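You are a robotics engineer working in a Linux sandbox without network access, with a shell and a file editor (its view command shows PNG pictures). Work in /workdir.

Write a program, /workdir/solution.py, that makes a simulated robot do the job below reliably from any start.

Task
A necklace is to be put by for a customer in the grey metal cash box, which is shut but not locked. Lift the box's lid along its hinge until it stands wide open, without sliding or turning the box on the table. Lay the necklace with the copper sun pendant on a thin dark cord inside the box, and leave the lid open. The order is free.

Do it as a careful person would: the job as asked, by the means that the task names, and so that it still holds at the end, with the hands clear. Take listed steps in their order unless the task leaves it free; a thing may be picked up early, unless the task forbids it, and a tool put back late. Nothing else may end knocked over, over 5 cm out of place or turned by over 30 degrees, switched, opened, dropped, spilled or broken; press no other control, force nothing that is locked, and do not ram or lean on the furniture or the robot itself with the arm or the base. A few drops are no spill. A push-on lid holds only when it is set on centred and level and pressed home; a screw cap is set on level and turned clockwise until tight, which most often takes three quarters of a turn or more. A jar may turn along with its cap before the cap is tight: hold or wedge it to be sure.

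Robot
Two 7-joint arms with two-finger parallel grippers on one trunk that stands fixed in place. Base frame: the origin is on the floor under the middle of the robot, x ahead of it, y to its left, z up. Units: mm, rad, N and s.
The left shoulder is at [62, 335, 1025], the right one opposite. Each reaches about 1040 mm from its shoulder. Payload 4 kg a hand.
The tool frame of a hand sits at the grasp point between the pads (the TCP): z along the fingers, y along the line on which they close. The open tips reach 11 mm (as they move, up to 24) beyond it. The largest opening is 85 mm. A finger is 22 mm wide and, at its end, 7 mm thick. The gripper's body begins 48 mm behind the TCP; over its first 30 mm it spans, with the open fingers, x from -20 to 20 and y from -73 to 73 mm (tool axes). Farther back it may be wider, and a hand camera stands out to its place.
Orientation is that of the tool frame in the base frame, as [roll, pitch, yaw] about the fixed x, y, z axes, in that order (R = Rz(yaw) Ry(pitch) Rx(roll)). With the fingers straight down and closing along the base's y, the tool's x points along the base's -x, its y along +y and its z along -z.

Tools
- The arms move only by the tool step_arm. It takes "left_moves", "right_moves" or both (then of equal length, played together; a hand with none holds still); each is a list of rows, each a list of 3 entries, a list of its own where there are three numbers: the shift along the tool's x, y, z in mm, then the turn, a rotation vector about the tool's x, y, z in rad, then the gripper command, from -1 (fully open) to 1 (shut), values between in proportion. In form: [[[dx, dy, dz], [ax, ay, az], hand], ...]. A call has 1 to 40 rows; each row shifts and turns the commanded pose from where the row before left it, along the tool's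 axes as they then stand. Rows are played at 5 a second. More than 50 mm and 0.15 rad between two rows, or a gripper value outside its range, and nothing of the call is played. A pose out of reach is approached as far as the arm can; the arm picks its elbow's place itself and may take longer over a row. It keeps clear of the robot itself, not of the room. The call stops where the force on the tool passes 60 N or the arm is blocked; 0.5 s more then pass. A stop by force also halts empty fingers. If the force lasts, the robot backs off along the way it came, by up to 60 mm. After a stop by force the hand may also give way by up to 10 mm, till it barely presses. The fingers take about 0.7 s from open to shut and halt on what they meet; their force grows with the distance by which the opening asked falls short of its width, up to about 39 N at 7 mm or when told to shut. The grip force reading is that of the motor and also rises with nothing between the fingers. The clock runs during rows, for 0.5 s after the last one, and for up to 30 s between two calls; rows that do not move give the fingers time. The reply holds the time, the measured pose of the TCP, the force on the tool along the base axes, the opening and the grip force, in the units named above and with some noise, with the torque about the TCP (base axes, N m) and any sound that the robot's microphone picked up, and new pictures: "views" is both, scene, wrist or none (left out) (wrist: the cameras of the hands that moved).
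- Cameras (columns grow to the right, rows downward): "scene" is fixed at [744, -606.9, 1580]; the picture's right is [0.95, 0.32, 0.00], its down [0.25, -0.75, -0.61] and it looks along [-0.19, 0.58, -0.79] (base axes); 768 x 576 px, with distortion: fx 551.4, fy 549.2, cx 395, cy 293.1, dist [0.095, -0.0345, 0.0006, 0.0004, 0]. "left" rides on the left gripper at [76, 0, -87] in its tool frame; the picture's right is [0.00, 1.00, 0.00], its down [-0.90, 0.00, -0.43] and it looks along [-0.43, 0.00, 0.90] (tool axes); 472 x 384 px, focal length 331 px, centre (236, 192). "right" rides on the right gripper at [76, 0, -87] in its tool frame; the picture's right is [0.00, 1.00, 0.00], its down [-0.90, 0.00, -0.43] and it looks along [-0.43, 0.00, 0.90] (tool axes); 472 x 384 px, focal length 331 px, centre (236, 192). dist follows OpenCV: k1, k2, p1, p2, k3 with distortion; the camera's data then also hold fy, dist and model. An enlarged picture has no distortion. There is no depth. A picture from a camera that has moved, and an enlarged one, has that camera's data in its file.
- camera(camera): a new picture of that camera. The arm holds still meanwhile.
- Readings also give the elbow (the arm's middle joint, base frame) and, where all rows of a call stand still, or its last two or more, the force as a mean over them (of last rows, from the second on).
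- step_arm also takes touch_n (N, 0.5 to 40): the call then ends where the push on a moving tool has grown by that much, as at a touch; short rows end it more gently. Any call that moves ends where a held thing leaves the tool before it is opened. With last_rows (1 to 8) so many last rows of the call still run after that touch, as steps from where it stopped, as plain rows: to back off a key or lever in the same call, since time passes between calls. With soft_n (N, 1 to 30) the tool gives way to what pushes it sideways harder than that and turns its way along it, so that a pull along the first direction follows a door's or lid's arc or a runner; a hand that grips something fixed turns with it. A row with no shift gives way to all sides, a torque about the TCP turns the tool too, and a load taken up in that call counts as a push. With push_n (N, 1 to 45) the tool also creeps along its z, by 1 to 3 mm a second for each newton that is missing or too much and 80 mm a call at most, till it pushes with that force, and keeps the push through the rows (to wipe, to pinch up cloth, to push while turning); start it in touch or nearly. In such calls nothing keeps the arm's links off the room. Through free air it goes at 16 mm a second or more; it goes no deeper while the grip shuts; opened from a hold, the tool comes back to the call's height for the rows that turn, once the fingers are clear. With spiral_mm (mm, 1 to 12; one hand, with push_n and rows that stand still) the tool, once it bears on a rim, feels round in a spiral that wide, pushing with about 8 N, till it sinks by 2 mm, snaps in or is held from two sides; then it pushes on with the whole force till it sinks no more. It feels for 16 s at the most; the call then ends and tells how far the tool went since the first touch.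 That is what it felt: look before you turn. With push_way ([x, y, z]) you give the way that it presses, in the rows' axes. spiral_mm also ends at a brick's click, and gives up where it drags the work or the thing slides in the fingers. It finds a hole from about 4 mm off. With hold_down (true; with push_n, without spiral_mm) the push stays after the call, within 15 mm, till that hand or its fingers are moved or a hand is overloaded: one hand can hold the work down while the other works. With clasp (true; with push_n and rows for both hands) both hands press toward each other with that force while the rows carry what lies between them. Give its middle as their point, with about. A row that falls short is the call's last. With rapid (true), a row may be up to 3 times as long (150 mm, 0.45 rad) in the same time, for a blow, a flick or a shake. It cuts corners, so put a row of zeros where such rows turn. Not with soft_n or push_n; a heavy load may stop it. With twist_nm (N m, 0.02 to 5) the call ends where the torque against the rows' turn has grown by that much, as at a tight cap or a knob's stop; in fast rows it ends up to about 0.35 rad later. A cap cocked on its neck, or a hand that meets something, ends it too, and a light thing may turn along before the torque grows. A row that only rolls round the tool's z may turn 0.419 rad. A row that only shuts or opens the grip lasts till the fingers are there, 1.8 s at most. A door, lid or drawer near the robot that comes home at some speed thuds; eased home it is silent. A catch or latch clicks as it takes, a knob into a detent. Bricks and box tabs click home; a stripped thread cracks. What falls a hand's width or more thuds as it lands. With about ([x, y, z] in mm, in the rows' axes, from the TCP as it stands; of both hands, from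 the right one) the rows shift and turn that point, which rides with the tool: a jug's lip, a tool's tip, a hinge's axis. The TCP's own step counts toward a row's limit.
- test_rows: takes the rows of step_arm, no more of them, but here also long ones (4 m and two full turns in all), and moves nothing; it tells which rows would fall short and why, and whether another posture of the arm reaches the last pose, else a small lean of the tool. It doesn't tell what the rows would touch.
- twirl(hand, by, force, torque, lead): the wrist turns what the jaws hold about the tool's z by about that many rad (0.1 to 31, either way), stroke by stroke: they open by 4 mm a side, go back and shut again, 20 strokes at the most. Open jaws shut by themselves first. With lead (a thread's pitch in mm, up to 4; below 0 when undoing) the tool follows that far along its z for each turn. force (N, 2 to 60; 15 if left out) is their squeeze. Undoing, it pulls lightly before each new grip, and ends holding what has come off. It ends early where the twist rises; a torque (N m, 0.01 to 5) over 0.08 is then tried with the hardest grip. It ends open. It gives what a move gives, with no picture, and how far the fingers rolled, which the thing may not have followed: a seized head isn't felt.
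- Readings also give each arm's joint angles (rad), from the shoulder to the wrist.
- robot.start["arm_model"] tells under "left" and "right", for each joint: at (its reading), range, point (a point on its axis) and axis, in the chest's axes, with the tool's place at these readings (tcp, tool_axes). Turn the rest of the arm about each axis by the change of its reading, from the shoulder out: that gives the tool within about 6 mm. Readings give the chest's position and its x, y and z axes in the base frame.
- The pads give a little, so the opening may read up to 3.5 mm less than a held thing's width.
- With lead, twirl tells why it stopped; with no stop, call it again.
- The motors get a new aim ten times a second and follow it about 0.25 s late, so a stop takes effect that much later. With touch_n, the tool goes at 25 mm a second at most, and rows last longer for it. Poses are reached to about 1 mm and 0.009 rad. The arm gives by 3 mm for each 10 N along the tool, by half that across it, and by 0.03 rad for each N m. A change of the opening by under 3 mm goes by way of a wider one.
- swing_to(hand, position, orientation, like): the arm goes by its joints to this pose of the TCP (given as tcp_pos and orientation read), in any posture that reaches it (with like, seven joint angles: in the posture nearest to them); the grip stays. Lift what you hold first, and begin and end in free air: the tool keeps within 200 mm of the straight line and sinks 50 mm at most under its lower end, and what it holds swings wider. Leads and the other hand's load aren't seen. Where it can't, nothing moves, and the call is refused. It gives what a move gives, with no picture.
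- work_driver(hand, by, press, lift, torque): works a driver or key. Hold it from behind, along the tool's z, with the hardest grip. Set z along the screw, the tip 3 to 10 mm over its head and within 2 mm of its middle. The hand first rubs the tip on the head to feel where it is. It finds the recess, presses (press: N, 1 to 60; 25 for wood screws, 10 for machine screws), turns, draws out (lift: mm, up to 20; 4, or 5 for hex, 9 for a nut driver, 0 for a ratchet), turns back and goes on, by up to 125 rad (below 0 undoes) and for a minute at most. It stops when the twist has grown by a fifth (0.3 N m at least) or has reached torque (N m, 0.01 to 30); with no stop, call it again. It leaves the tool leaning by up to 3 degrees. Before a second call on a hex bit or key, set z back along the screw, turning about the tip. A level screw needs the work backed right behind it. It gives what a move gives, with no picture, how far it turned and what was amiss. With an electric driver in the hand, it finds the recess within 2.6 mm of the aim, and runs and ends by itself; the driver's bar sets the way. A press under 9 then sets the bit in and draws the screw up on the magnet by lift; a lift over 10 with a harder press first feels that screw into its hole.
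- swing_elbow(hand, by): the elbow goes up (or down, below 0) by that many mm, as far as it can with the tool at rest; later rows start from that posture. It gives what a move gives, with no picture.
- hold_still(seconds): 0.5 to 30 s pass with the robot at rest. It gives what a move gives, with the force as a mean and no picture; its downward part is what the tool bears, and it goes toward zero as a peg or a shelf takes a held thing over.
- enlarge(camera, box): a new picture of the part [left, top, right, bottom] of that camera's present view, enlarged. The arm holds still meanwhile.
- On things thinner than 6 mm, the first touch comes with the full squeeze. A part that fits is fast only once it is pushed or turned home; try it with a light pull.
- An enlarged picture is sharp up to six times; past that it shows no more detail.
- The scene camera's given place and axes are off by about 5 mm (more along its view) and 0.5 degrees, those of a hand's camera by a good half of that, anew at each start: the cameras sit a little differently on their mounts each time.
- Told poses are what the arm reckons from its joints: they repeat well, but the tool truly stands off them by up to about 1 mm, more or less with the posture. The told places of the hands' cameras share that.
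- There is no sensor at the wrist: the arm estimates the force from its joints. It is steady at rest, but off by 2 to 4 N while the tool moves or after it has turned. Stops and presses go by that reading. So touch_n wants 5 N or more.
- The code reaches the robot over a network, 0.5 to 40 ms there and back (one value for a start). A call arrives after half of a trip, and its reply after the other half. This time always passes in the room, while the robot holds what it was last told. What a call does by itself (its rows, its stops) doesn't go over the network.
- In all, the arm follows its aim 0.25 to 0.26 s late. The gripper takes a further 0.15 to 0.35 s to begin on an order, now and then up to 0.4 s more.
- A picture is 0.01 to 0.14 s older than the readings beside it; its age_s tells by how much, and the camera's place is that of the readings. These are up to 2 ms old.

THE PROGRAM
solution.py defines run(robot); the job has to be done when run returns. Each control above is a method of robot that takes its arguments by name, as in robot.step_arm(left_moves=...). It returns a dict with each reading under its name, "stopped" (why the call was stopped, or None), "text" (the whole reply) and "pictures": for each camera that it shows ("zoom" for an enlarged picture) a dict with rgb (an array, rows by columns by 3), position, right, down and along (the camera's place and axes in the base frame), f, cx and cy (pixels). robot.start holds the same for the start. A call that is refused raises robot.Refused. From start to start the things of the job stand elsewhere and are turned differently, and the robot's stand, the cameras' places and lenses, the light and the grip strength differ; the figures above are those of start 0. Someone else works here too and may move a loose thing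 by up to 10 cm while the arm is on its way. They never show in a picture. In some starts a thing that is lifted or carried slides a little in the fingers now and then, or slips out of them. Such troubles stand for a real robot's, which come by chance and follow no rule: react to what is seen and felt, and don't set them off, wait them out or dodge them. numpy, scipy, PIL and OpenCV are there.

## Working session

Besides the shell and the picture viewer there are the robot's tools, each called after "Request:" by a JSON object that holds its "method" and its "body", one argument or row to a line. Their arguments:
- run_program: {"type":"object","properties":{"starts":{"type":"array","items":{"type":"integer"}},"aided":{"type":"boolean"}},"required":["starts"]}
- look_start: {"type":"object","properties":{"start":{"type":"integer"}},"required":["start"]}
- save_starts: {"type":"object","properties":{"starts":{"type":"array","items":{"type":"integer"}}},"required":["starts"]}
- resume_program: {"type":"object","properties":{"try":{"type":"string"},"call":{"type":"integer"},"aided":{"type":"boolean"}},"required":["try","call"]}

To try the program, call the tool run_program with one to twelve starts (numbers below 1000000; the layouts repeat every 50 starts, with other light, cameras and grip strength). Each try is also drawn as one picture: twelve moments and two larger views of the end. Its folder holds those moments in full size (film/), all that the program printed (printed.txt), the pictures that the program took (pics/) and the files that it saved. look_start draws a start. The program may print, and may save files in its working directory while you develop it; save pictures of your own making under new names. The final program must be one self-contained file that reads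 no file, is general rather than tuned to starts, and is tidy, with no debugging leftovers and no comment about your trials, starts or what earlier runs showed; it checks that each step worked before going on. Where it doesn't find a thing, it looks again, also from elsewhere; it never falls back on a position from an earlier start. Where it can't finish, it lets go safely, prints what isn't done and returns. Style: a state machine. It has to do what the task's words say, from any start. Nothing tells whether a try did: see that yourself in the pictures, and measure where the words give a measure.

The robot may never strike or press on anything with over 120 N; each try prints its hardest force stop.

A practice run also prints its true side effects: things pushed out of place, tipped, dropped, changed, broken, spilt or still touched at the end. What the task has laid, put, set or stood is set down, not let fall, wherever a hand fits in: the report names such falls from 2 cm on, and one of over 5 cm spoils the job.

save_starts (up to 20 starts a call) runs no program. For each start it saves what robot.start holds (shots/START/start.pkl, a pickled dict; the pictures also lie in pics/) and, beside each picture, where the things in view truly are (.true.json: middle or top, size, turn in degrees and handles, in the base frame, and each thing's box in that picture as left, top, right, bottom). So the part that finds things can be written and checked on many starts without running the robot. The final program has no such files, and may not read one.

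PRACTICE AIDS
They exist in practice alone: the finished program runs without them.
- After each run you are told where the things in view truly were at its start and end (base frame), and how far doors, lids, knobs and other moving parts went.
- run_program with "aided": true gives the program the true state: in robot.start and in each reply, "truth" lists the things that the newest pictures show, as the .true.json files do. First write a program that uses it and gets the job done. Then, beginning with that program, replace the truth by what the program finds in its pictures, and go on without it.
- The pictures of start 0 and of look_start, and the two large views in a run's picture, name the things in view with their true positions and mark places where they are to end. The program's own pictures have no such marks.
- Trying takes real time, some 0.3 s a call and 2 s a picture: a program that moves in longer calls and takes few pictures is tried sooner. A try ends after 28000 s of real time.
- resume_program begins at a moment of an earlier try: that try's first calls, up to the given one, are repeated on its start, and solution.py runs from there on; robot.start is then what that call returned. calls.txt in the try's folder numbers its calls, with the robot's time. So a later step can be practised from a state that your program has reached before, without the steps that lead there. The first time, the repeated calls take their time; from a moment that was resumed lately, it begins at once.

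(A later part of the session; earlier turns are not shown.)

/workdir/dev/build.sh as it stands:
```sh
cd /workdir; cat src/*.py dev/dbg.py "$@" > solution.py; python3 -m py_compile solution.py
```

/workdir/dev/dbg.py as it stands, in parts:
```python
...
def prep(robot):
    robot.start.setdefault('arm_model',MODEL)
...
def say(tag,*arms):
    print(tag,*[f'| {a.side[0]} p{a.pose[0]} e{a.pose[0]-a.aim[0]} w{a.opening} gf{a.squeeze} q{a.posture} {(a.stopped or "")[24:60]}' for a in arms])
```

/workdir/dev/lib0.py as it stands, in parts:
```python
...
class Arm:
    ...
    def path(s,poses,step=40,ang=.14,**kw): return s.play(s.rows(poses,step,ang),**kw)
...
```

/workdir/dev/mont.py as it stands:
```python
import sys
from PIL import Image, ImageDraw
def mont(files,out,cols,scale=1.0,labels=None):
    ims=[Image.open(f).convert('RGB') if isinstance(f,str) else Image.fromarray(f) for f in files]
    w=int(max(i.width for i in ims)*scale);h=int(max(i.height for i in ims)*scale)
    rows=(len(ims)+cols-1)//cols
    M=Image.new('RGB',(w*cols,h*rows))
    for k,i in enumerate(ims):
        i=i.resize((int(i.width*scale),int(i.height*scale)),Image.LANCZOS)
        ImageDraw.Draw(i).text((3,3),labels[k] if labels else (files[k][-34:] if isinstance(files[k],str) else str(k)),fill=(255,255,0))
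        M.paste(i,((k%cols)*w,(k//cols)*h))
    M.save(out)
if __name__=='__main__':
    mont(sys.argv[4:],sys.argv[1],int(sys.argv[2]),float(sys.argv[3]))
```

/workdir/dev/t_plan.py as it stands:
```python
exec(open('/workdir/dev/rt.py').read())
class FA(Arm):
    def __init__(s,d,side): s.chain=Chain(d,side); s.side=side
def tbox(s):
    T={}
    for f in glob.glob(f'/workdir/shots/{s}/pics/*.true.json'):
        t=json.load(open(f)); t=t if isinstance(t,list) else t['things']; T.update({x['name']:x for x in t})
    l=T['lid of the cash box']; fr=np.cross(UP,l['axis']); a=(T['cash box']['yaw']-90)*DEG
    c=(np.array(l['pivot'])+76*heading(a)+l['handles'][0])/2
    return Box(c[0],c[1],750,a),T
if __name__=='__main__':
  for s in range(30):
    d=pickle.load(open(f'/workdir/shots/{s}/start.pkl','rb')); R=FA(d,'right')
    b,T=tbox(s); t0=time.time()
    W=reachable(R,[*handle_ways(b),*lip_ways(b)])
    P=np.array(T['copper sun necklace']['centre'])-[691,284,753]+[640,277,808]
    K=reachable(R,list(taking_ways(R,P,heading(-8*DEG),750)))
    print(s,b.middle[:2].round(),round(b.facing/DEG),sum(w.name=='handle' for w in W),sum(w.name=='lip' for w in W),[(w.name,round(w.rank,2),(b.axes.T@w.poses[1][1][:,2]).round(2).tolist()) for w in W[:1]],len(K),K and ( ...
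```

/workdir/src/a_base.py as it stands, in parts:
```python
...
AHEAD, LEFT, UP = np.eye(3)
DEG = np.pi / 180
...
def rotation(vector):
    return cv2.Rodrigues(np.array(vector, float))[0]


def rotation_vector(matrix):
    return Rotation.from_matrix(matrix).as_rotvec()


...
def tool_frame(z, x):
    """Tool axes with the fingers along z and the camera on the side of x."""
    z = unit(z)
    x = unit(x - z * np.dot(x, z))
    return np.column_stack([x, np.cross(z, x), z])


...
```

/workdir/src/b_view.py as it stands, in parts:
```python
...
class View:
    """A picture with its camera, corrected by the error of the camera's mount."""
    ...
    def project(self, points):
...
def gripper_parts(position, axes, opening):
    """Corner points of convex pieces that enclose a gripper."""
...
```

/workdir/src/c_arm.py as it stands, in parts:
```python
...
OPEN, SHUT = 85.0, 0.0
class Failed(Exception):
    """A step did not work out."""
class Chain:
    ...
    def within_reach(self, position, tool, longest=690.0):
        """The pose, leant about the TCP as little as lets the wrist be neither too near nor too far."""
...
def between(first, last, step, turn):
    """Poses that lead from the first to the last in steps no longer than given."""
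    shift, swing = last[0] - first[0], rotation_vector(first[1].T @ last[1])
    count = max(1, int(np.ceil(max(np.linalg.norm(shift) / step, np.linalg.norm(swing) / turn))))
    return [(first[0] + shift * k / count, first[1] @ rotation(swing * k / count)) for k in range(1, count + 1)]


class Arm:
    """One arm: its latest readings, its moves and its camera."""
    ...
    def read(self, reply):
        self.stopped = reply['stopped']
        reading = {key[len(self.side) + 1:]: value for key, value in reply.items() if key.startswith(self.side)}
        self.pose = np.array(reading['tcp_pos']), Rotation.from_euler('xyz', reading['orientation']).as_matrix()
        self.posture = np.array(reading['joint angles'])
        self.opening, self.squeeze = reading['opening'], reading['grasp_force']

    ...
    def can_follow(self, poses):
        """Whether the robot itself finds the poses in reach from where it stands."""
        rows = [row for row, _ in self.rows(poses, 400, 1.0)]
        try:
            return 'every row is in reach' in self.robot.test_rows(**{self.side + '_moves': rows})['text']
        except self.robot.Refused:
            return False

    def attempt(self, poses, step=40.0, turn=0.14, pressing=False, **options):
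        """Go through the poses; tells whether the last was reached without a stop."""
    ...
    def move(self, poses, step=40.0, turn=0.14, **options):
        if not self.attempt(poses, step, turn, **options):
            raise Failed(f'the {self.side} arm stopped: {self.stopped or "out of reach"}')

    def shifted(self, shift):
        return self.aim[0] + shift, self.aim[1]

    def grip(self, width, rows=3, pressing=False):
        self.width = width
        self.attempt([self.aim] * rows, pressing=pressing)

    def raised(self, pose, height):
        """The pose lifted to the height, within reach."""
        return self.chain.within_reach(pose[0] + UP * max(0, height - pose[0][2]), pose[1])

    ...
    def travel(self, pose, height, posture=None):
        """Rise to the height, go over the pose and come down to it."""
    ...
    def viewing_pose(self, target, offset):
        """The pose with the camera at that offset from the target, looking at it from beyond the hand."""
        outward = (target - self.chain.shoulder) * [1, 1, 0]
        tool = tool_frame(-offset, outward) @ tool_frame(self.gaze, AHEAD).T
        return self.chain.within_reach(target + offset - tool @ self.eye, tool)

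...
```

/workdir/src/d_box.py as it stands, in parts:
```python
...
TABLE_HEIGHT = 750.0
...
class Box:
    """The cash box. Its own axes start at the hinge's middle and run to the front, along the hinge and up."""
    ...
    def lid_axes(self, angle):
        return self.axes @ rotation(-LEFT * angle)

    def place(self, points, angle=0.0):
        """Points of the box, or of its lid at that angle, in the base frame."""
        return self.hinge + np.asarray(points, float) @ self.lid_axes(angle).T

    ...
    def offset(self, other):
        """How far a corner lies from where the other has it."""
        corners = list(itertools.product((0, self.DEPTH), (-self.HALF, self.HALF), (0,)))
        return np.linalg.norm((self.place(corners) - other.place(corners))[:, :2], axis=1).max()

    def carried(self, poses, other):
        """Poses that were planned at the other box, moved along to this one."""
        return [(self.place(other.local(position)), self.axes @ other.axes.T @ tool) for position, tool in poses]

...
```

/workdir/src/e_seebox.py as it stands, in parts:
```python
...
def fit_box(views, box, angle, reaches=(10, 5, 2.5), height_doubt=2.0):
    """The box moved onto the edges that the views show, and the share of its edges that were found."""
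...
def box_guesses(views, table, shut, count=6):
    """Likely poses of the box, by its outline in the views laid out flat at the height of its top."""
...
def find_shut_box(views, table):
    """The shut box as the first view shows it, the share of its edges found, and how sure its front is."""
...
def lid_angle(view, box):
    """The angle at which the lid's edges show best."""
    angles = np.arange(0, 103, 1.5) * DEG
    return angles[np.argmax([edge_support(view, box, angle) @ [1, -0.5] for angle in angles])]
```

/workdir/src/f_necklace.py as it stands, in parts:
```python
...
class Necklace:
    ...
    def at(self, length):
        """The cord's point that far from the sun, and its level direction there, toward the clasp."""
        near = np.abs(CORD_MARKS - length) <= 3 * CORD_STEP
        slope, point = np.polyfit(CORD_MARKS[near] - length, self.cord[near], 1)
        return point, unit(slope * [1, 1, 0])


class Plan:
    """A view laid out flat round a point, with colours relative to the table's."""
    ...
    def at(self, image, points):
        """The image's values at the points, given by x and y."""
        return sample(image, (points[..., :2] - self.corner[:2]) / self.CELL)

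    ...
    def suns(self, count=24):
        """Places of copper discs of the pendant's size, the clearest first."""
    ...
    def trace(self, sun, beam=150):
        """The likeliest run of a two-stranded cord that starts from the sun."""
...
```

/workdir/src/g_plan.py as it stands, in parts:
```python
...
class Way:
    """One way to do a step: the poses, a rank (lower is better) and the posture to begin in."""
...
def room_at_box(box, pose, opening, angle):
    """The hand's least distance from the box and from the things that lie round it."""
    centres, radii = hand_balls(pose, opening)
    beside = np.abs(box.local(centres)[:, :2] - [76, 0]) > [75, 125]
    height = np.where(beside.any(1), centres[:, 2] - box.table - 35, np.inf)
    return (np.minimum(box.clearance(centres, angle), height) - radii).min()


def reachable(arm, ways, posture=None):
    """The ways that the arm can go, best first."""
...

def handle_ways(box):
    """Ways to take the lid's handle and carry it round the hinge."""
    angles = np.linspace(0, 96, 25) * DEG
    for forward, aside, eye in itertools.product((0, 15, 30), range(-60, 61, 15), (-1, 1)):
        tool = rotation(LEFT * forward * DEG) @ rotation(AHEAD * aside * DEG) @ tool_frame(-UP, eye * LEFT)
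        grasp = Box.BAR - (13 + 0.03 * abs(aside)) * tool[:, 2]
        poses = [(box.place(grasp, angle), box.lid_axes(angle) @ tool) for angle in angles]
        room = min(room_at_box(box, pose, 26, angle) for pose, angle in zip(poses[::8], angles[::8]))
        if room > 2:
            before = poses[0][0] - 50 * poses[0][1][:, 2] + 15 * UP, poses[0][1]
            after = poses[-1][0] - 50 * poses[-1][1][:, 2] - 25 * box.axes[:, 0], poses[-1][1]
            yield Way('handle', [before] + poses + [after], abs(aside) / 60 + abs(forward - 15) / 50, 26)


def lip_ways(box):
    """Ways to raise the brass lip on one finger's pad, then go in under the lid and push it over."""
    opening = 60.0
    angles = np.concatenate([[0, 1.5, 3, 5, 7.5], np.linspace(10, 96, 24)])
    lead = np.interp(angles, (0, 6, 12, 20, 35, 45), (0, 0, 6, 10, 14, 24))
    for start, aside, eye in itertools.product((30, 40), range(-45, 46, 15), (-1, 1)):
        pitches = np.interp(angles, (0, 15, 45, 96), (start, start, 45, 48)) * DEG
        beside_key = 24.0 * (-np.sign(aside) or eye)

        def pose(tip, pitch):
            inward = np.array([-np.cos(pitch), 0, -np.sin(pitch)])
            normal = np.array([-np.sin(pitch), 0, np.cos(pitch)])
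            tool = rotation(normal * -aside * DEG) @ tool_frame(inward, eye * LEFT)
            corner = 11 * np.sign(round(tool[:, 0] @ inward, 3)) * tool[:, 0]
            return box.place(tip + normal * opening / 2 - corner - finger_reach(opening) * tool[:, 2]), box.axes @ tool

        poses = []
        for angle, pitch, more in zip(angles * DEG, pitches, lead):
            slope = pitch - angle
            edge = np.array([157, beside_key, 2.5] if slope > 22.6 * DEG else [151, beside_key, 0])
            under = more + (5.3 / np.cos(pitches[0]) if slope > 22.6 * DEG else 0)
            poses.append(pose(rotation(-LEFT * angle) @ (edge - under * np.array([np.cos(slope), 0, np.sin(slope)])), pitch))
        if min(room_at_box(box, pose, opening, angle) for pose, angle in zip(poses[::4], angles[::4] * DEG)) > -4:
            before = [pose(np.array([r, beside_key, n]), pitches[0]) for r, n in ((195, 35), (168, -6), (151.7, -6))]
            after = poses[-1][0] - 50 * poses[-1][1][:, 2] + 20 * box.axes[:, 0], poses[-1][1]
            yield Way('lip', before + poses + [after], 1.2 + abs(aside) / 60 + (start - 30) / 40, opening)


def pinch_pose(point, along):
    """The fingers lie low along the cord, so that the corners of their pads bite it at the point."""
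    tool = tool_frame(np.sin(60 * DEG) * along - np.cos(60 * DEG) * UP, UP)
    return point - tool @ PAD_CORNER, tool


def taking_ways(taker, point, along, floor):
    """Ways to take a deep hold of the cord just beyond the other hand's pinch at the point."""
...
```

View /tmp/m.png

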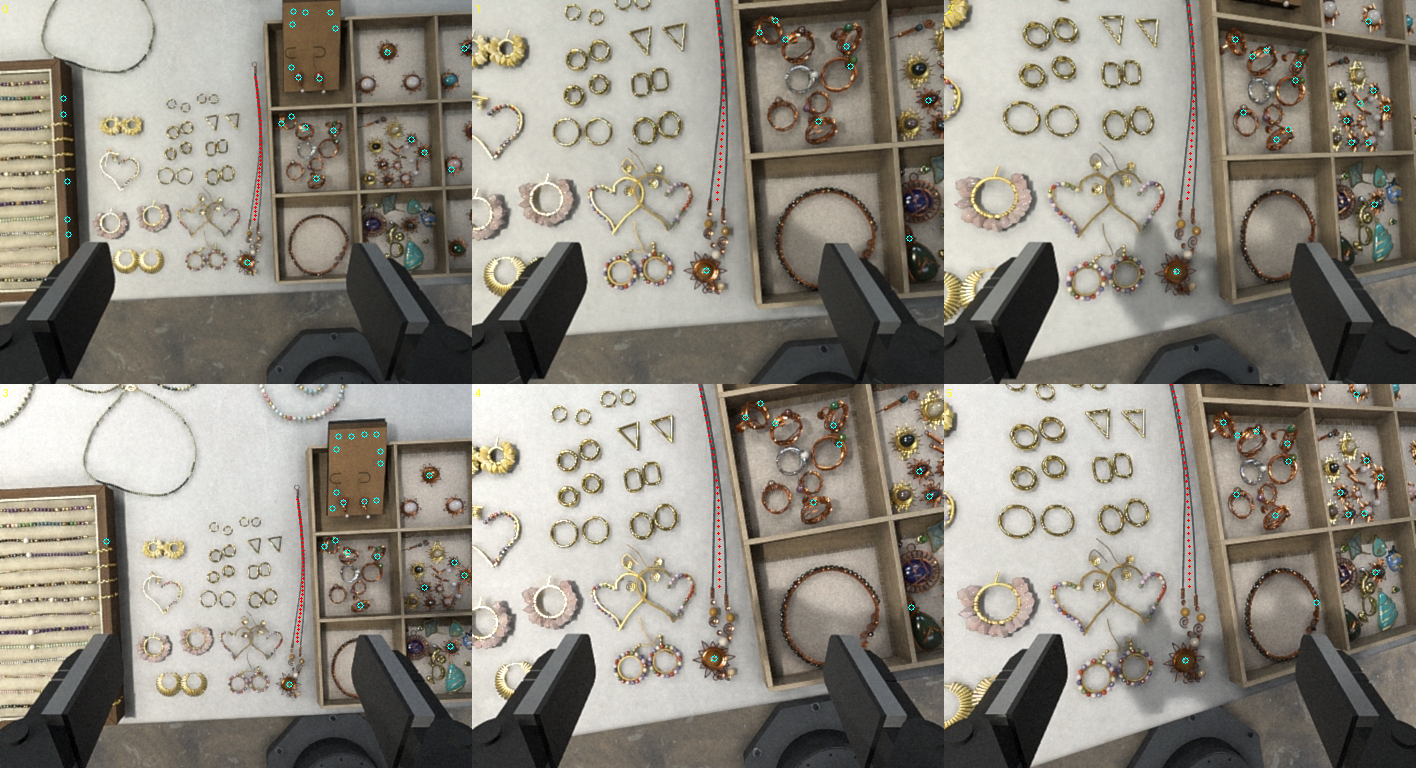

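```bash
cd /workdir && python3 - <<'E'
s=open('src/g_plan.py').read()
a=s.index('def handle_ways'); b=s.index('def lip_ways')
s=s[:a]+'''def handle_ways(box):
    """Ways to lift the lid by its handle. The hand lags behind the lid's turn till one pad bears the handle."""
    angles = np.linspace(0, 96, 25) * DEG
    for forward, aside, eye in itertools.product((0, 15, 30), range(-60, 61, 15), (-1, 1)):
        leant = rotation(AHEAD * aside * DEG) @ tool_frame(-UP, eye * LEFT)
        depth = 24 - 11 * (1 - abs(np.sin(aside * DEG))) / np.cos(aside * DEG)
        tools = [rotation(LEFT * min(forward * DEG + angle, 42 * DEG)) @ leant for angle in angles]
        poses = [(box.place(Box.BAR - depth * tool[:, 2], angle), box.lid_axes(angle) @ tool)
                 for tool, angle in zip(tools, angles)]
        if min(room_at_box(box, pose, 16, angle) for pose, angle in zip(poses[::6], angles[::6])) > 2:
            before = poses[0][0] - 50 * poses[0][1][:, 2] + 15 * UP, poses[0][1]
            after = poses[-1][0] - 45 * poses[-1][1][:, 2], poses[-1][1]
            yield Way('handle', [before] + poses + [after], abs(aside) / 60 + abs(forward - 15) / 50, 26)


'''+s[b:]
s+='''def laying_ways(arm, box):
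    """Ways to carry the necklace over the lid, lower the pendant to the box's floor and pay out the cord."""
    floor = box.place([82, 0, 3 - Box.WALL])
    for end, skew, lean in itertools.product((-1, 1), (0, 12), (-20, 0, 20)):
        along = box.axes @ [np.sin(skew * DEG), end * np.cos(skew * DEG), 0]
        tool = tool_frame(np.tan(lean * DEG) * along - UP, along)
        down = [arm.chain.within_reach(floor + run * along + height * UP, tool)
                for run, height in ((-50, 380), (-50, 260), (-50, 140), (-45, 105), (-22, 65), (-10, 34))]
        over = [arm.chain.within_reach(position + UP * min(60 * k, down[0][0][2] - position[2]), turned)
                for k, (position, turned) in enumerate(between(arm.aim, down[0], 120, 0.5))]
        room = min(room_at_box(box, pose, 20, Box.WIDE_OPEN) for pose in down)
        if room > 3:
            turn = np.linalg.norm(rotation_vector(arm.aim[1].T @ tool))
            yield Way('lay', over + down[1:], turn / 2 + abs(lean) / 30 - skew / 40 + max(0, 12 - room) / 10, 20)


'''
open('src/g_plan.py','w').write(s)

s=open('src/f_necklace.py').read()
s+='''def find_necklace(view, middle, reach):
    """The copper sun with the clearest cord within reach of the point, or None; and the view laid out flat."""
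    plan = Plan(view, middle, reach)
    found = [(plan.trace(sun), score) for sun, score in plan.suns()]
    scores = [necklace.clarity.mean() + necklace.clarity[:12].mean() + score for necklace, score in found]
    print('  scores', np.sort(scores)[::-1][:3].round(2).tolist())
    return found[np.argmax(scores)][0] if found and max(scores) > 1.4 else None


def crowding(view, point, along):
    """From -1 to 1: how much more of the table is covered to the left of the cord than to its right."""
    plan = Plan(view, point, 70)
    covered = (np.abs(plan.log).max(2) > 0.4) * plan.free
    runs, sides = np.meshgrid(np.arange(-40, 20), np.arange(18, 40))
    left, right = (plan.at(covered, point + runs[..., None] * along + side * sides[..., None] * np.cross(UP, along)).mean()
                   for side in (1, -1))
    return left - right


'''
open('src/f_necklace.py','w').write(s)
E
cat > src/h_job.py <<'E'
# ---------------------------------------------------------------- the job

PINCH_AT = 75.0            # along the cord from the sun


def holds_cord(arm):
    return arm.width == SHUT and 1.0 < arm.opening < 6.0


class Job:
    """The state machine: each state is a method that returns the next state."""

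    def __init__(self, robot):
        self.robot = robot
        self.left, self.right = Arm(robot, 'left'), Arm(robot, 'right')
        self.table = TABLE_HEIGHT
        self.box = self.box_view = self.necklace = self.way = None
        self.lid, self.laid, self.veer = 0.0, False, 0.0

    def scene(self):
        picture = self.robot.camera(camera='scene')['pictures']['scene']
        return View(picture, hands=[gripper_parts(*arm.pose, arm.opening) for arm in (self.left, self.right)])

    def look(self, arm):
        return arm.look([self.left if arm is self.right else self.right])

    def look_down(self, arm, spot, height):
        arm.width = OPEN
        arm.travel(arm.viewing_pose(np.append(spot[:2], self.table), height * UP), self.table + 340)
        return self.look(arm)

    def search_spots(self, arm):
        """Spots that cover the table within an arm's reach."""
        inward = -np.sign(arm.chain.shoulder[1]) * LEFT
        return [arm.chain.shoulder + ahead * AHEAD + aside * inward
                for ahead, aside in ((660, 0), (620, 300), (620, -250), (850, 0))]

    def find_box(self):
        guesses = box_guesses([self.look(self.right), self.scene()], self.table, True, 1)
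        for spot in [guess.middle for guess in guesses] + self.search_spots(self.right):
            for _ in range(2):
                view = self.look_down(self.right, spot, 420)
                box, share, lead = find_shut_box([view], self.table)
                print('  box', box.values.round(2), round(share, 2), round(lead, 2))
                if share > 0.7 and lead > 0.3 and np.linalg.norm((box.middle - spot)[:2]) < 60:
                    self.box, self.box_view, self.lid = box, view, 0.0
                    return self.approach_lid
                if share < 0.5:
                    break
                spot = box.middle
        raise Failed('the cash box was not found')

    def approach_lid(self):
        arm = self.right
        for way in reachable(arm, [*handle_ways(self.box), *lip_ways(self.box)])[:5]:
            arm.width = way.opening
            arm.travel(way.poses[0], self.table + 250, way.posture)
            view = self.look(arm)
            near, share = fit_box([view], self.box, 0, (12, 5, 2.5))
            print('  near', way.name, round(way.rank, 2), round(share, 2), round(near.offset(self.box), 1))
            if share < 0.55 or near.offset(self.box) > 6:
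                arm.move([arm.raised(arm.aim, self.table + 250)])
                return self.find_box
            box = fit_box([view, self.box_view], near, 0, (5, 2.5))[0]
            way.poses = box.carried(way.poses, self.box)
            if arm.can_follow(way.poses):
                self.box, self.way = box, way
                return self.lift_handle if way.name == 'handle' else self.lift_lip
        raise Failed('no way to lift the lid is in reach')

    def lift_handle(self):
        arm, poses = self.right, self.way.poses
        arm.move(poses[1:2], step=15)
        arm.grip(4.0, rows=4)
        say('  grip', arm)
        if not 5.5 < arm.opening < 12:
            arm.grip(self.way.opening)
            arm.move(poses[:1])
            raise Failed('the handle is not between the fingers')
        arm.move(poses[2:11], step=12)
        arm.grip(15.0)
        arm.move(poses[11:], step=12)
        return self.check_lid

    def lift_lip(self):
        arm, poses = self.right, self.way.poses
        arm.move(poses[1:2], step=15)
        arm.move(poses[2:8], step=4)
        arm.move(poses[8:], step=12)
        return self.check_lid

    def check_lid(self):
        self.right.move([self.right.raised(self.right.aim, self.table + 340)])
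        view = self.look_down(self.right, self.box.middle, 460)
        box, share = fit_box([view], self.box, Box.WIDE_OPEN)
        self.lid = lid_angle(view, box)
        print('  lid', round(self.lid / DEG), round(share, 2), round(box.offset(self.box), 1))
        if self.lid < 90 * DEG or share < 0.6:
            raise Failed('the lid does not stand open')
        self.box = box
        return self.find_necklace

    def find_necklace(self):
        for spot in self.search_spots(self.left):
            view = self.look_down(self.left, spot, 420)
            self.necklace = find_necklace(view, np.append(spot[:2], self.table + 1.5), 330)
            if self.necklace:
                self.veer = 12 * DEG * np.clip(crowding(view, *self.necklace.at(PINCH_AT)) / 0.3, -1, 1)
                print('  necklace', self.necklace.at(PINCH_AT), crowding(view, *self.necklace.at(PINCH_AT)))
                return self.approach_cord
        raise Failed('the necklace was not found')

    def pinch_poses(self):
        point, along = self.necklace.at(PINCH_AT)
        point[2] = self.table
        veered = rotation(UP * self.veer) @ along
        lifted = point + 58 * UP - 15 * along
        return ([pinch_pose(point + 80 * UP - 60 * veered, veered)]
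                + [pinch_pose(point + height * UP, veered) for height in (35, 7, -6)]
                + [pinch_pose(point + 15 * UP, along), pinch_pose(lifted, along)]), lifted, along

    def approach_cord(self):
        poses, lifted, along = self.pinch_poses()
        pinches = reachable(self.left, [Way('pinch', poses, 0)])
        takes = reachable(self.right, list(taking_ways(self.right, lifted, along, self.table)))
        if not pinches or not takes:
            raise Failed('the cord is out of reach')
        self.left.travel(poses[0], self.table + 200, pinches[0].posture)
        self.right.travel(takes[0].poses[0], self.table + 300, takes[0].posture)
        before = self.necklace.at(PINCH_AT)[0]
        self.necklace = find_necklace(self.look(self.left), before, 200)
        if not self.necklace:
            raise Failed('the necklace is not where it was')
        print('  again', self.necklace.at(PINCH_AT))
        return self.approach_cord if np.linalg.norm(self.necklace.at(PINCH_AT)[0] - before) > 15 else self.pinch_cord

    def pinch_cord(self):
        arm = self.left
        poses, lifted, along = self.pinch_poses()
        self.way = reachable(self.right, list(taking_ways(self.right, lifted, along, self.table)), self.right.posture)[0]
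        arm.width = 14.0
        arm.move(poses[1:2], step=25)
        arm.move(poses[2:3], step=10)
        arm.attempt(poses[3:4], step=3, touch_n=5)
        say('  touch', arm)
        arm.attempt([arm.shifted(-2.5 * UP)], pressing=True)
        arm.grip(SHUT, pressing=True)
        say('  shut', arm)
        arm.attempt(poses[4:], step=8, turn=0.1)
        say('  lifted', arm)
        if not holds_cord(arm):
            raise Failed('the pinch missed the cord')
        return self.take_over

    def take_over(self):
        giver, taker = self.left, self.right
        taker.width = self.way.opening
        taker.move(self.way.poses[1:2])
        self.look(taker)
        taker.move(self.way.poses[2:], step=25)
        self.look(taker)
        taker.grip(SHUT, rows=4)
        say('  taken', giver, taker)
        if not holds_cord(taker):
            raise Failed('the second hand missed the cord')
        giver.grip(20.0)
        giver.move([giver.shifted(40 * UP - 30 * giver.aim[1][:, 2]), giver.shifted(120 * UP - 60 * giver.aim[1][:, 2] + 180 * LEFT)])
        taker.move([taker.raised(taker.shifted(-50 * taker.aim[1][:, 0]), self.table + height) for height in (130, 210)], step=15)
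        return self.lay_down

    def lay_down(self):
        arm = self.right
        way = reachable(arm, list(laying_ways(arm, self.box)), arm.posture)[0]
        print('  lay', round(way.rank, 2), arm.can_follow(way.poses))
        arm.move(way.poses[:-5], step=30, turn=0.1)
        say('  over', arm)
        self.look(arm)
        arm.move(way.poses[-5:-3], step=20)
        self.look(arm)
        arm.move(way.poses[-3:], step=10)
        arm.attempt([arm.shifted(-12 * UP)], step=3, touch_n=5)
        say('  down', arm)
        self.look(arm)
        arm.move([arm.shifted(2 * UP)])
        arm.grip(way.opening)
        arm.move([arm.shifted(100 * UP), way.poses[-6]], step=25)
        self.look_down(arm, self.box.middle, 460)
        self.laid = True
        return None


def run(robot):
    job = Job(robot)
    state = job.find_box
    while state:
        try:
            state = state()
        except Failed as trouble:
            print(state.__name__, trouble)
            return
E
sh dev/build.sh; python3 dev/t_plan.py | cut -c1-110 | sed 's/np.float64//g'
```

```text
0 [ 666. -242.] -2 10 0 [('handle', 0.8, [0.0, -0.5, -0.87])] 50 (1.8, array([ 0.1 ,  0.7 , -0.71])) 0.5
1 [ 634. -314.] -164 0 17 [('lip', 1.7, [-0.75, -0.5, -0.43])] 67 (1.8, array([ 0.1 ,  0.7 , -0.71])) 0.6
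2 [ 662. -379.] -6 12 0 [('handle', 1.05, [0.0, -0.71, -0.71])] 42 (1.97, array([ 0.11,  0.76, -0.64])) 0.5
3 [ 688. -372.] -78 21 10 [('handle', 0.0, [-0.26, 0.0, -0.97])] 30 (2.13, array([ 0.27,  0.67, -0.7 ])) 0.6
4 [ 646. -344.] -35 7 0 [('handle', 0.55, [-0.0, -0.26, -0.97])] 50 (1.8, array([ 0.1 ,  0.7 , -0.71])) 0.5
5 [ 645. -400.] -46 12 0 [('handle', 0.0, [-0.26, 0.0, -0.97])] 50 (1.8, array([ 0.1 ,  0.7 , -0.71])) 0.5
6 [ 705. -302.] 0 10 0 [('handle', 1.05, [0.0, 0.71, -0.71])] 36 (2.13, array([ 0.11,  0.81, -0.57])) 0.5
7 [ 754. -295.] -165 0 24 [('lip', 1.45, [-0.84, -0.26, -0.48])] 23 (2.3, array([ 0.28,  0.72, -0.63])) 0.5
8 [ 790. -227.] -176 0 24 [('lip', 1.2, [-0.87, 0.0, -0.5])] 4 ((3.85), array([ 0.45,  0.71, -0.54])
9 [ 703. -277.] -169 0 28 [('lip', 1.7, [-0.75, -0.5, -0.43])] 16 (2.47, array([ 0.28,  0.77, -0.56])) 0.5
10 [ 696. -291.] -156 0 20 [('lip', 1.45, [-0.84, -0.26, -0.48])] 42 (1.97, array([ 0.11,  0.76, -0.64])) 0.5
11 [ 607. -419.] -12 12 0 [('handle', 1.05, [-0.0, -0.71, -0.71])] 67 (1.8, array([ 0.1 ,  0.7 , -0.71])) 0.5
12 [ 752. -251.] -101 6 16 [('handle', 0.75, [-0.18, 0.71, -0.68])] 12 (2.63, array([ 0.44,  0.67, -0.6 ])) 0.
13 [ 748. -357.] -148 0 20 [('lip', 1.2, [-0.87, -0.0, -0.5])] 12 (2.63, array([ 0.44,  0.67, -0.6 ])) 0.5
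14 [ 751. -466.] -263 6 16 [('handle', 0.75, [-0.18, -0.71, -0.68])] 23 (2.3, array([ 0.28,  0.72, -0.63])) 0.
15 [ 714. -359.] -178 0 28 [('lip', 1.7, [-0.75, -0.5, -0.43])] 12 (2.63, array([ 0.44,  0.67, -0.6 ])) 0.6
16 [ 720. -333.] -183 0 28 [('lip', 1.7, [-0.75, 0.5, -0.43])] 30 (2.13, array([ 0.27,  0.67, -0.7 ])) 0.6
17 [ 730. -231.] -196 0 24 [('lip', 1.2, [-0.87, -0.0, -0.5])] 12 (2.63, array([ 0.44,  0.67, -0.6 ])) 0.6
18 [ 696. -328.] 29 8 0 [('handle', (0.44), [0.0, 0.0, -1.0])] 31 (2.13, array([ 0.27,  0.67, -0.7 ]
19 [ 625. -358.] -184 0 16 [('lip', 1.95, [-0.61, 0.71, -0.35])] 50 (1.8, array([ 0.1 ,  0.7 , -0.71])) 0.5
20 [ 705. -407.] -32 4 0 [('handle', (1.37), [0.0, 0.0, -1.0])] 31 (2.13, array([ 0.27,  0.67, -0.7 
21 [ 678. -264.] -165 0 25 [('lip', 1.7, [-0.75, -0.5, -0.43])] 16 (2.47, array([ 0.28,  0.77, -0.56])) 0.5
22 [ 689. -321.] -257 12 16 [('handle', 0.5, [-0.22, -0.5, -0.84])] 30 (2.13, array([ 0.27,  0.67, -0.7 ])) 0.
23 [ 771. -343.] 18 6 0 [('handle', (1.7), [-0.0, -0.71, -0.71])] 12 (2.63, array([ 0.44,  0.67, -0.
24 [ 683. -290.] 87 24 12 [('handle', 0.25, [-0.25, -0.26, -0.93])] 31 (2.13, array([ 0.27,  0.67, -0.7 ])) 0.
25 [ 714. -333.] -182 0 28 [('lip', 1.7, [-0.75, 0.5, -0.43])] 50 (1.8, array([ 0.1 ,  0.7 , -0.71])) 0.5
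26 [ 659. -301.] -181 0 22 [('lip', 1.95, [-0.61, -0.71, -0.35])] 31 (2.13, array([ 0.27,  0.67, -0.7 ])) 0.5
27 [ 606. -333.] -177 0 14 [('lip', 1.95, [-0.61, -0.71, -0.35])] 36 (2.13, array([ 0.11,  0.81, -0.57])) 0.5
28 [ 714. -280.] -159 0 24 [('lip', 1.45, [-0.84, -0.26, -0.48])] 31 (2.13, array([ 0.27,  0.67, -0.7 ])) 0.5
29 [ 625. -407.] -174 0 17 [('lip', 1.7, [-0.75, -0.5, -0.43])] 50 (1.8, array([ 0.1 ,  0.7 , -0.71])) 0.5
```

Request:
{"method": "run_program", "body": {
  "starts": [22]
}}

```text
start 22: the program ran to its end; ended at 94 s after 60 calls; force stops 0; side effects: copper sun necklace was let fall 4 cm into its place; picture: runs/032_start22/film.png
truly, at the start (base frame, mm): lid of the cash box middle [689.0, -320.0, 828.0], turned to -0.0 degrees (shut 0.0, open 100.0); copper sun necklace middle [741.0, 284.0, 753.0], turned -90.0 degrees; cash box middle [688.0, -317.0, 777.0], turned -167.0 degrees; cash box key middle [666.0, -253.0, 785.0], turned to 90.0 degrees (shut 0.0, open 90.0); turquoise shell pendant middle [630.0, 82.0, 757.0], turned -90.0 degrees; drop charm middle [627.0, 113.0, 756.0], turned -90.0 degrees; green stone pendant middle [631.0, 135.0, 759.0], turned -90.0 degrees; dolphin charm middle [636.0, 103.0, 756.0], turned -90.0 degrees; malachite sun pendant middle [635.0, 28.0, 758.0], turned -90.0 degrees; shell charm middle [652.0, 98.0, 756.0], turned -90.0 degrees; linen liner middle [652.0, 100.0, 753.0], turned -90.0 degrees; seahorse charm middle [659.0, 108.0, 758.0], turned -90.0 degrees; lapis sun pendant middle [635.0, -27.0, 758.0], turned -90.0 degrees; copper sun charm middle [666.0, 85.0, 758.0], turned -90.0 degrees; linen liner middle [652.0, -2.0, 754.0], turned -90.0 degrees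; lapis pendant middle [672.0, 132.0, 758.0], turned -90.0 degrees
truly, at the end (base frame, mm): lid of the cash box middle [715.0, -434.0, 878.0], turned to 100.0 degrees (shut 0.0, open 100.0); copper sun necklace middle [678.0, -326.0, 757.0], turned -43.0 degrees; open cash box top [689.0, -326.0, 753.0], turned -166.0 degrees; cash box middle [688.0, -322.0, 777.0], turned -166.0 degrees; fluted hoop earring middle [638.0, 441.0, 751.0], turned -90.0 degrees; rose quartz earring middle [686.0, 458.0, 754.0], turned -90.0 degrees; fluted hoop earring middle [636.0, 410.0, 751.0], turned -90.0 degrees; rose quartz earring middle [693.0, 405.0, 754.0], turned -90.0 degrees; dark moss agate bracelet middle [625.0, 593.0, 771.0], turned -90.0 degrees; peach moonstone bracelet middle [643.0, 604.0, 770.0], turned -90.0 degrees; fine rose quartz bracelet middle [661.0, 604.0, 770.0], turned -90.0 degrees; beaded ring earring middle [633.0, 355.0, 752.0], turned -90.0 degrees; silver and seed pearl bracelet middle [679.0, 605.0, 770.0], turned -90.0 degrees; pale jade bracelet middle [697.0, 607.0, 771.0], turned -90.0 degrees; wire heart earring middle [683.0, 353.0, 752.0], turned -90.0 degrees; wire heart earring middle [750.0, 445.0, 752.0], turned -90.0 degrees
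truly, parts that move: lid of the cash box turns from 0 (shut) to 100 (open) degrees: -0 at the start, -0 to 100 on the way, 100 at the end; cash box key turns from 0 (shut) to 90 (open) degrees: 90 at the start, 90 to 90 on the way, 90 at the end
  box [ 687.5 -322.4  750.7    1.8] 0.9 1.11
  near handle 0.5 0.8 1.2
  grip | r p[ 677.7 -319.8  863.7] e[-0.4  0.6 -0.7] w8.1 gf17.2 q[ 0.2  0.6  0.2  1.8  0.3  0.2 -0.1] 
  lid 100 0.88 9.2
  scores [1.75, 1.24, 1.16]
  necklace (array([700.2, 274.3, 751.5]), array([ 1. , -0.2,  0. ])) -0.7735137
  scores [2.17, 1.66, 1.25]
  again (array([700.8, 275.3, 751.5]), array([ 1. , -0.2, -0. ]))
  touch | l p[686.4 281.5 771.5] e[0. 0. 0.] w14.1 gf0.3 q[-0.7  1.3 -0.9  2.   0.1 -0.7  1. ] and): the force on the tool changed 
  shut | l p[686.9 280.5 771.5] e[ 0.5 -1.   2.5] w2.2 gf33.4 q[-0.7  1.3 -0.9  2.   0.1 -0.7  1. ] 
  lifted | l p[671.2 280.4 828.8] e[ 0.3 -0.  -0.7] w2.2 gf32.9 q[-0.6  1.2 -0.9  2.2 -0.2 -1.   1. ] 
  taken | l p[671.2 280.4 828.8] e[ 0.3 -0.  -0.7] w2.2 gf32.9 q[-0.6  1.2 -0.9  2.2 -0.2 -1.   1. ]  | r p[720.9 267.9 811.9] e[ 0.9 -0.6  0.4] w2.2 gf33.5 q[ 0.5  1.3 -0.5  0.7  0.   0.5 -0.7] 
  lay 0.22 True
  over | r p[ 642.7 -347.1 1130.3] e[0. 0. 0.] w0.0 gf30.1 q[-0.2  0.7 -0.5  0.7  0.3  1.7  0.3] 
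  down | r p[ 677.5 -328.8  777.7] e[0. 0. 0.] w0.0 gf29.5 q[-0.2  1.  -0.4  1.1  0.4  1.1  0.2] hand): the force on the tool changed
```

```bash
cd /workdir && python3 dev/mont.py /tmp/m.png 3 1 $(ls runs/032_start22/pics/*right.png | tail -6); tail -22 runs/032_start22/calls.txt | cut -c1-170
```

```text
39 60.3 s step_arm
40 61.9 s step_arm
41 62.0 s camera
42 63.3 s step_arm
43 63.3 s camera
44 65.2 s step_arm
45 66.8 s step_arm
46 69.7 s step_arm
47 72.6 s step_arm
48 72.7 s test_rows
49 78.2 s step_arm
50 78.2 s camera
51 81.2 s step_arm
52 81.2 s camera
53 84.3 s step_arm
54 86.0 s step_arm
55 86.0 s camera
56 86.7 s step_arm
57 88.3 s step_arm
58 91.8 s step_arm
59 93.5 s step_arm
60 93.5 s camera
```

View /tmp/m.png

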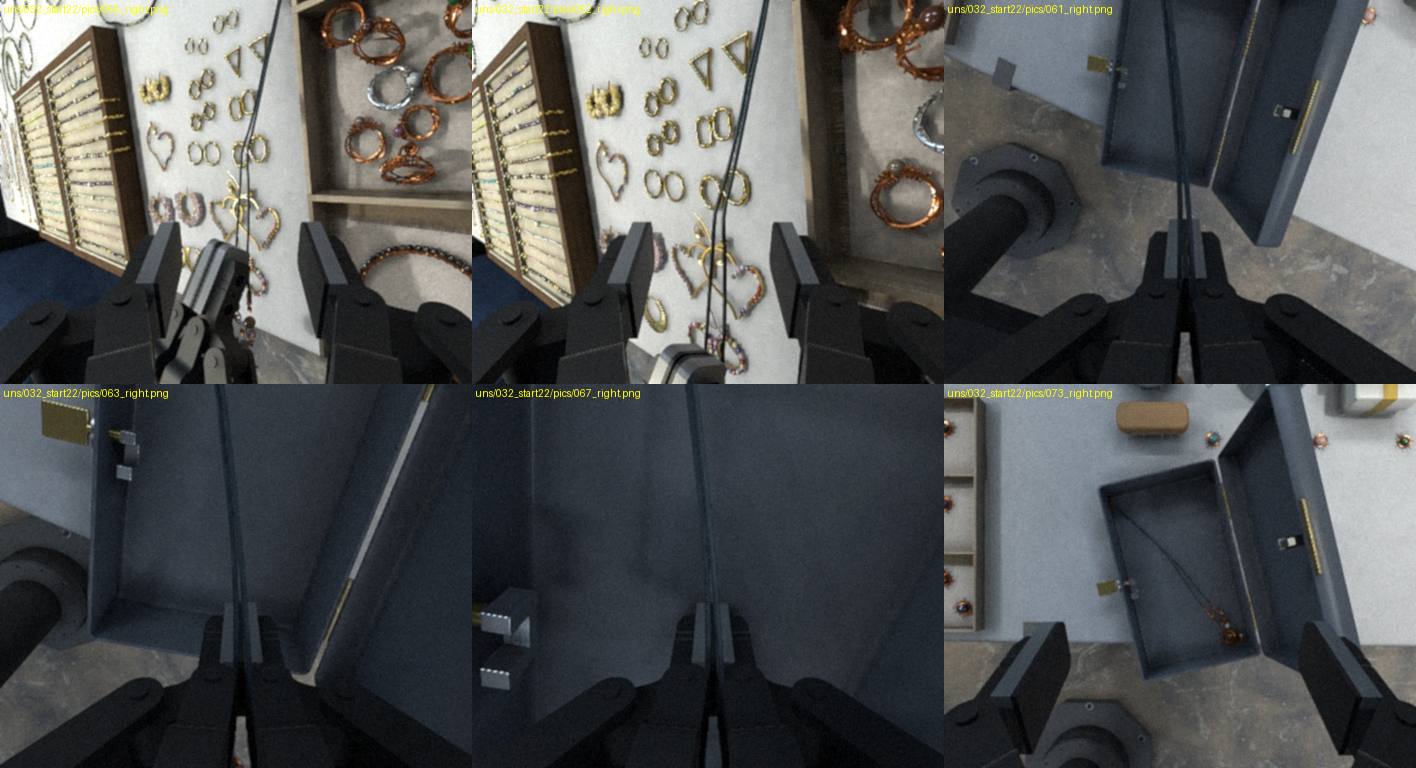

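```bash
cd /workdir && cat >> dev/dbg.py <<'E'
def side(job,point,factor=3):
    v=job.scene() if not hasattr(job,'_sv') else job._sv; job._sv=v
    half=v.size/factor/2; m=np.clip(v.project(point),half,v.size-half)
    job.robot.enlarge(camera='scene',box=np.concatenate([m-half,m+half]).round().astype(int).tolist())
E
cat > dev/x5.py <<'E'
def run(robot):
    prep(robot); job=Job(robot); L,R=job.left,job.right
    L.width=SHUT;R.width=SHUT; job.box=Box(689,-325.5,750,104*DEG)
    giver,taker,arm=L,R,R
    giver.grip(20.0); R.grip(SHUT,1); say('a',R)
    giver.move([giver.shifted(40 * UP - 30 * giver.aim[1][:, 2]), giver.shifted(120 * UP - 60 * giver.aim[1][:, 2] + 180 * LEFT)])
    taker.move([taker.raised(taker.shifted(-50 * taker.aim[1][:, 0]), 750 + height) for height in (130, 210)], step=15); say('up',R)
    side(job,R.pose[0]-50*UP,4)
    way = reachable(arm, list(laying_ways(arm, job.box)), arm.posture)[0]
    for p in way.poses[:-5]: arm.move([p], step=30, turn=0.1); say('c',R)
    L.width=OPEN
    tool=tool_frame(np.array([.3,-1,-.25]),UP)
    L.travel((np.array([640,-130,900.]),tool),1000)
    for p in way.poses[-5:]: arm.move([p], step=15); say('d',R); L.look()
    arm.attempt([arm.shifted(-12 * UP)], step=3, touch_n=5);arm.move([arm.shifted(2 * UP)]); L.look()
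    arm.grip(20); L.look()
E
sh dev/build.sh dev/x5.py
```

```text
(no output)
```

Request:
{"method": "resume_program", "body": {
  "try": "032_start22",
  "call": 44
}}

```text
start 22: the program ran to its end; ended at 103 s after 33 calls; force stops 0; side effects: copper sun necklace was let fall 2 cm into its place; picture: runs/033_start22/film.png
truly, at the start (base frame, mm): lid of the cash box middle [689.0, -320.0, 828.0], turned to -0.0 degrees (shut 0.0, open 100.0); copper sun necklace middle [741.0, 284.0, 753.0], turned -90.0 degrees; cash box middle [688.0, -317.0, 777.0], turned -167.0 degrees; cash box key middle [666.0, -253.0, 785.0], turned to 90.0 degrees (shut 0.0, open 90.0); turquoise shell pendant middle [630.0, 82.0, 757.0], turned -90.0 degrees; drop charm middle [627.0, 113.0, 756.0], turned -90.0 degrees; green stone pendant middle [631.0, 135.0, 759.0], turned -90.0 degrees; dolphin charm middle [636.0, 103.0, 756.0], turned -90.0 degrees; malachite sun pendant middle [635.0, 28.0, 758.0], turned -90.0 degrees; shell charm middle [652.0, 98.0, 756.0], turned -90.0 degrees; linen liner middle [652.0, 100.0, 753.0], turned -90.0 degrees; seahorse charm middle [659.0, 108.0, 758.0], turned -90.0 degrees; lapis sun pendant middle [635.0, -27.0, 758.0], turned -90.0 degrees; copper sun charm middle [666.0, 85.0, 758.0], turned -90.0 degrees; linen liner middle [652.0, -2.0, 754.0], turned -90.0 degrees; lapis pendant middle [672.0, 132.0, 758.0], turned -90.0 degrees
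truly, at the end (base frame, mm): lid of the cash box middle [715.0, -434.0, 878.0], turned to 100.0 degrees (shut 0.0, open 100.0); copper sun necklace middle [690.0, -349.0, 757.0], turned -48.0 degrees; open cash box top [689.0, -326.0, 753.0], turned -166.0 degrees; cash box middle [688.0, -322.0, 777.0], turned -166.0 degrees; cash box key middle [665.0, -258.0, 785.0], turned to 90.0 degrees (shut 0.0, open 90.0); lapis sun pendant middle [635.0, -27.0, 758.0], turned -90.0 degrees; linen liner middle [652.0, -2.0, 754.0], turned -90.0 degrees; garnet sun pendant middle [675.0, 0.0, 758.0], turned -90.0 degrees; turquoise wrapped pendant middle [872.0, -373.0, 754.0], turned -90.0 degrees; jewellery brush middle [890.0, -290.0, 767.0], turned -90.0 degrees; malachite sun pendant middle [635.0, 28.0, 758.0], turned -90.0 degrees; linen liner middle [761.0, -2.0, 754.0], turned -90.0 degrees; rose quartz sun pendant middle [739.0, 29.0, 758.0], turned -90.0 degrees; amethyst sun pendant middle [779.0, 0.0, 758.0], turned -90.0 degrees; fish bead middle [676.0, 62.0, 757.0], turned -90.0 degrees; turquoise shell pendant middle [630.0, 82.0, 757.0], turned -90.0 degrees
truly, parts that move: lid of the cash box turns from 0 (shut) to 100 (open) degrees: -0 at the start, -0 to 100 on the way, 100 at the end; cash box key turns from 0 (shut) to 90 (open) degrees: 90 at the start, 90 to 90 on the way, 90 at the end
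a | r p[721.  268.  811.8] e[ 0.1  0.  -0.1] w2.2 gf33.4 q[ 0.5  1.3 -0.5  0.7  0.   0.5 -0.7] 
up | r p[673.7 282.3 959.5] e[ 0.3  0.2 -0.5] w2.2 gf33.8 q[ 0.5  1.1 -0.5  0.8  0.1  0.6 -0.9] 
c | r p[668.9 178.2 989.6] e[0.6 0.  0.8] w1.9 gf33.4 q[ 0.3  0.9 -0.5  0.9  0.1  0.8 -0.7] 
c | r p[ 663.9   73.3 1077.2] e[ 0.8 -0.9 -0.5] w1.9 gf33.4 q[ 0.2  0.8 -0.5  0.8  0.1  1.2 -0.6] 
c | r p[ 659.2  -30.4 1132.2] e[ 1.2 -0.7 -0.8] w3.0 gf32.5 q[ 0.1  0.7 -0.6  0.7  0.1  1.4 -0.4] 
c | r p[ 654.1 -134.3 1132.9] e[ 1.2 -0.6 -0.1] w0.0 gf30.3 q[ 0.   0.7 -0.6  0.7  0.2  1.6 -0.2] 
c | r p[ 649.1 -238.  1132.2] e[ 1.4 -0.4 -0.8] w0.0 gf30.5 q[-0.1  0.7 -0.5  0.7  0.2  1.7  0.1] 
c | r p[ 644.4 -341.6 1131.7] e[0. 0. 0.] w0.0 gf29.8 q[-0.2  0.7 -0.5  0.7  0.3  1.7  0.3] 
d | r p[ 642.7 -342.2 1013.9] e[ 0.1 -0.6  0.9] w0.0 gf30.4 q[-0.2  0.7 -0.5  0.9  0.3  1.5  0.3] 
d | r p[ 642.8 -342.4  893.6] e[ 0.2 -0.8  0.6] w0.0 gf30.4 q[-0.3  0.8 -0.5  1.2  0.4  1.2  0.2] 
d | r p[ 647.  -340.2  858.5] e[-0.1 -0.8  0.5] w0.0 gf30.0 q[-0.2  0.9 -0.5  1.2  0.4  1.1  0.2] 
d | r p[ 668.  -329.7  818. ] e[ 0.2 -0.4  0. ] w0.0 gf29.9 q[-0.2  1.  -0.4  1.2  0.4  1.1  0.2] 
d | r p[ 679.  -324.7  787. ] e[ 0.4 -0.6  0. ] w0.0 gf30.3 q[-0.2  1.  -0.4  1.1  0.4  1.1  0.2]
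```

```bash
cd /workdir && python3 - <<'E'
import sys,glob; sys.path.insert(0,'dev')
from mont import mont
from PIL import Image; import numpy as np
d='runs/033_start22/pics/'
fs=sorted(glob.glob(d+'*zoom.png'))+sorted(glob.glob(d+'*left.png'))[-7:]
mont([(255*(np.array(Image.open(f).convert('RGB').resize((472,384)))/255)**.6).astype('uint8') for f in fs],'/tmp/m.png',4,.85)
E
```

```text
(no output)
```

View /tmp/m.png

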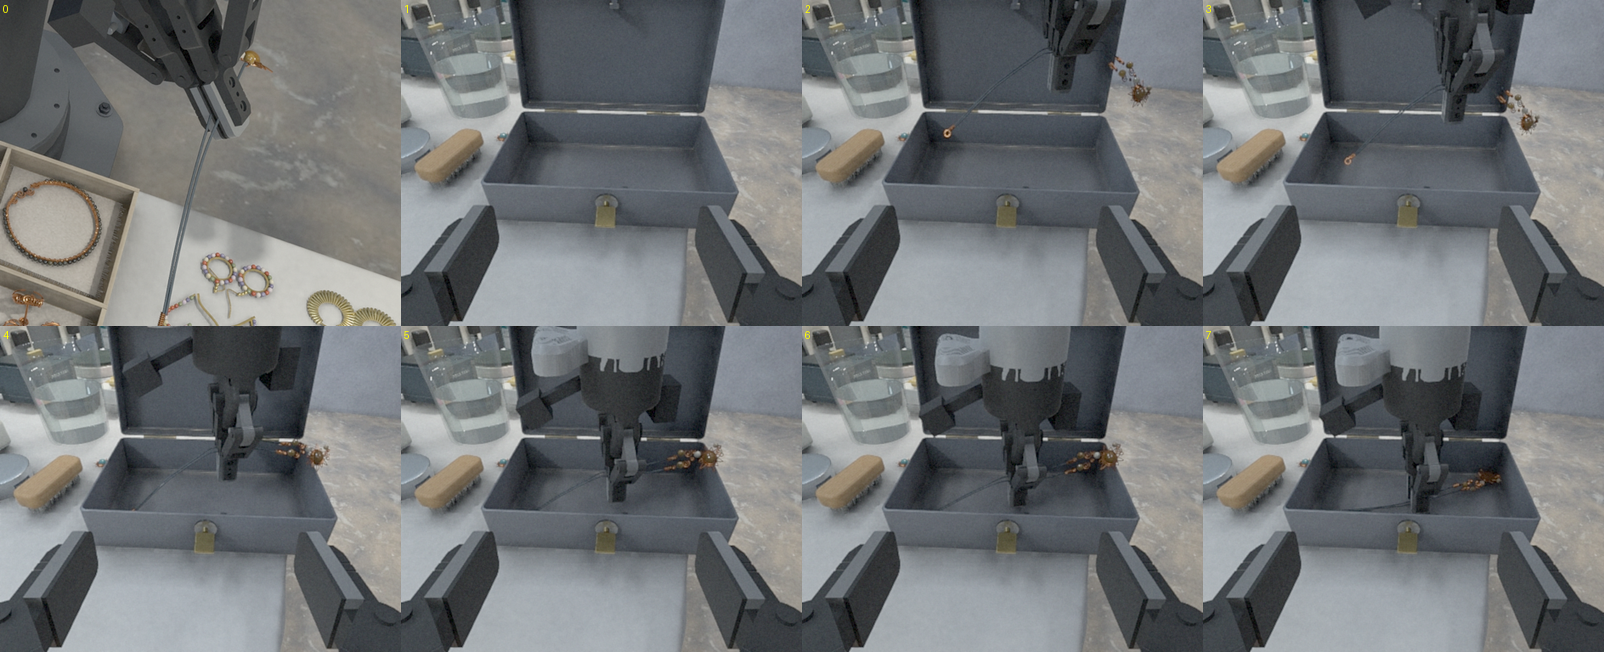

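```bash
cd /workdir && cat > dev/x5.py <<'E'
DEPTH,W=12,SHUT
def run(robot):
    prep(robot); job=Job(robot); L,R=job.left,job.right
    L.width=SHUT;R.width=46; job.box=Box(689,-325.5,750,104*DEG)
    giver,taker,arm=L,R,R
    R.move([R.shifted(R.aim[1][:,2]*(70-19+DEPTH))],step=25)
    R.grip(W,4); say('a',R)
    giver.grip(20.0)
    giver.move([giver.shifted(40 * UP - 30 * giver.aim[1][:, 2]), giver.shifted(120 * UP - 60 * giver.aim[1][:, 2] + 180 * LEFT)])
    taker.move([taker.raised(taker.shifted(-50 * taker.aim[1][:, 0]), 750 + height) for height in (130, 210)], step=15); say('up',R)
    way = reachable(arm, list(laying_ways(arm, job.box)), arm.posture)[0]
    P=way.poses[:-5]; ws=[]
    for p in P+P[::-1]+P+way.poses[-5:-3]:
        arm.attempt([p], step=30, turn=0.1); ws.append((R.opening,round(R.squeeze)))
        if R.stopped: print(R.stopped)
    print(ws); R.look()
    L.width=OPEN
    L.travel((np.array([640,-130,900.]),tool_frame(np.array([.15,-1,0]),UP)),1000); L.look()
    p,T=R.aim
    for a in (20,40):
        R.move([R.chain.within_reach(p+40*UP,T@rotation(LEFT*a*DEG))]); say('lean',R); L.look()
E
sh dev/build.sh dev/x5.py
```

```text
(no output)
```

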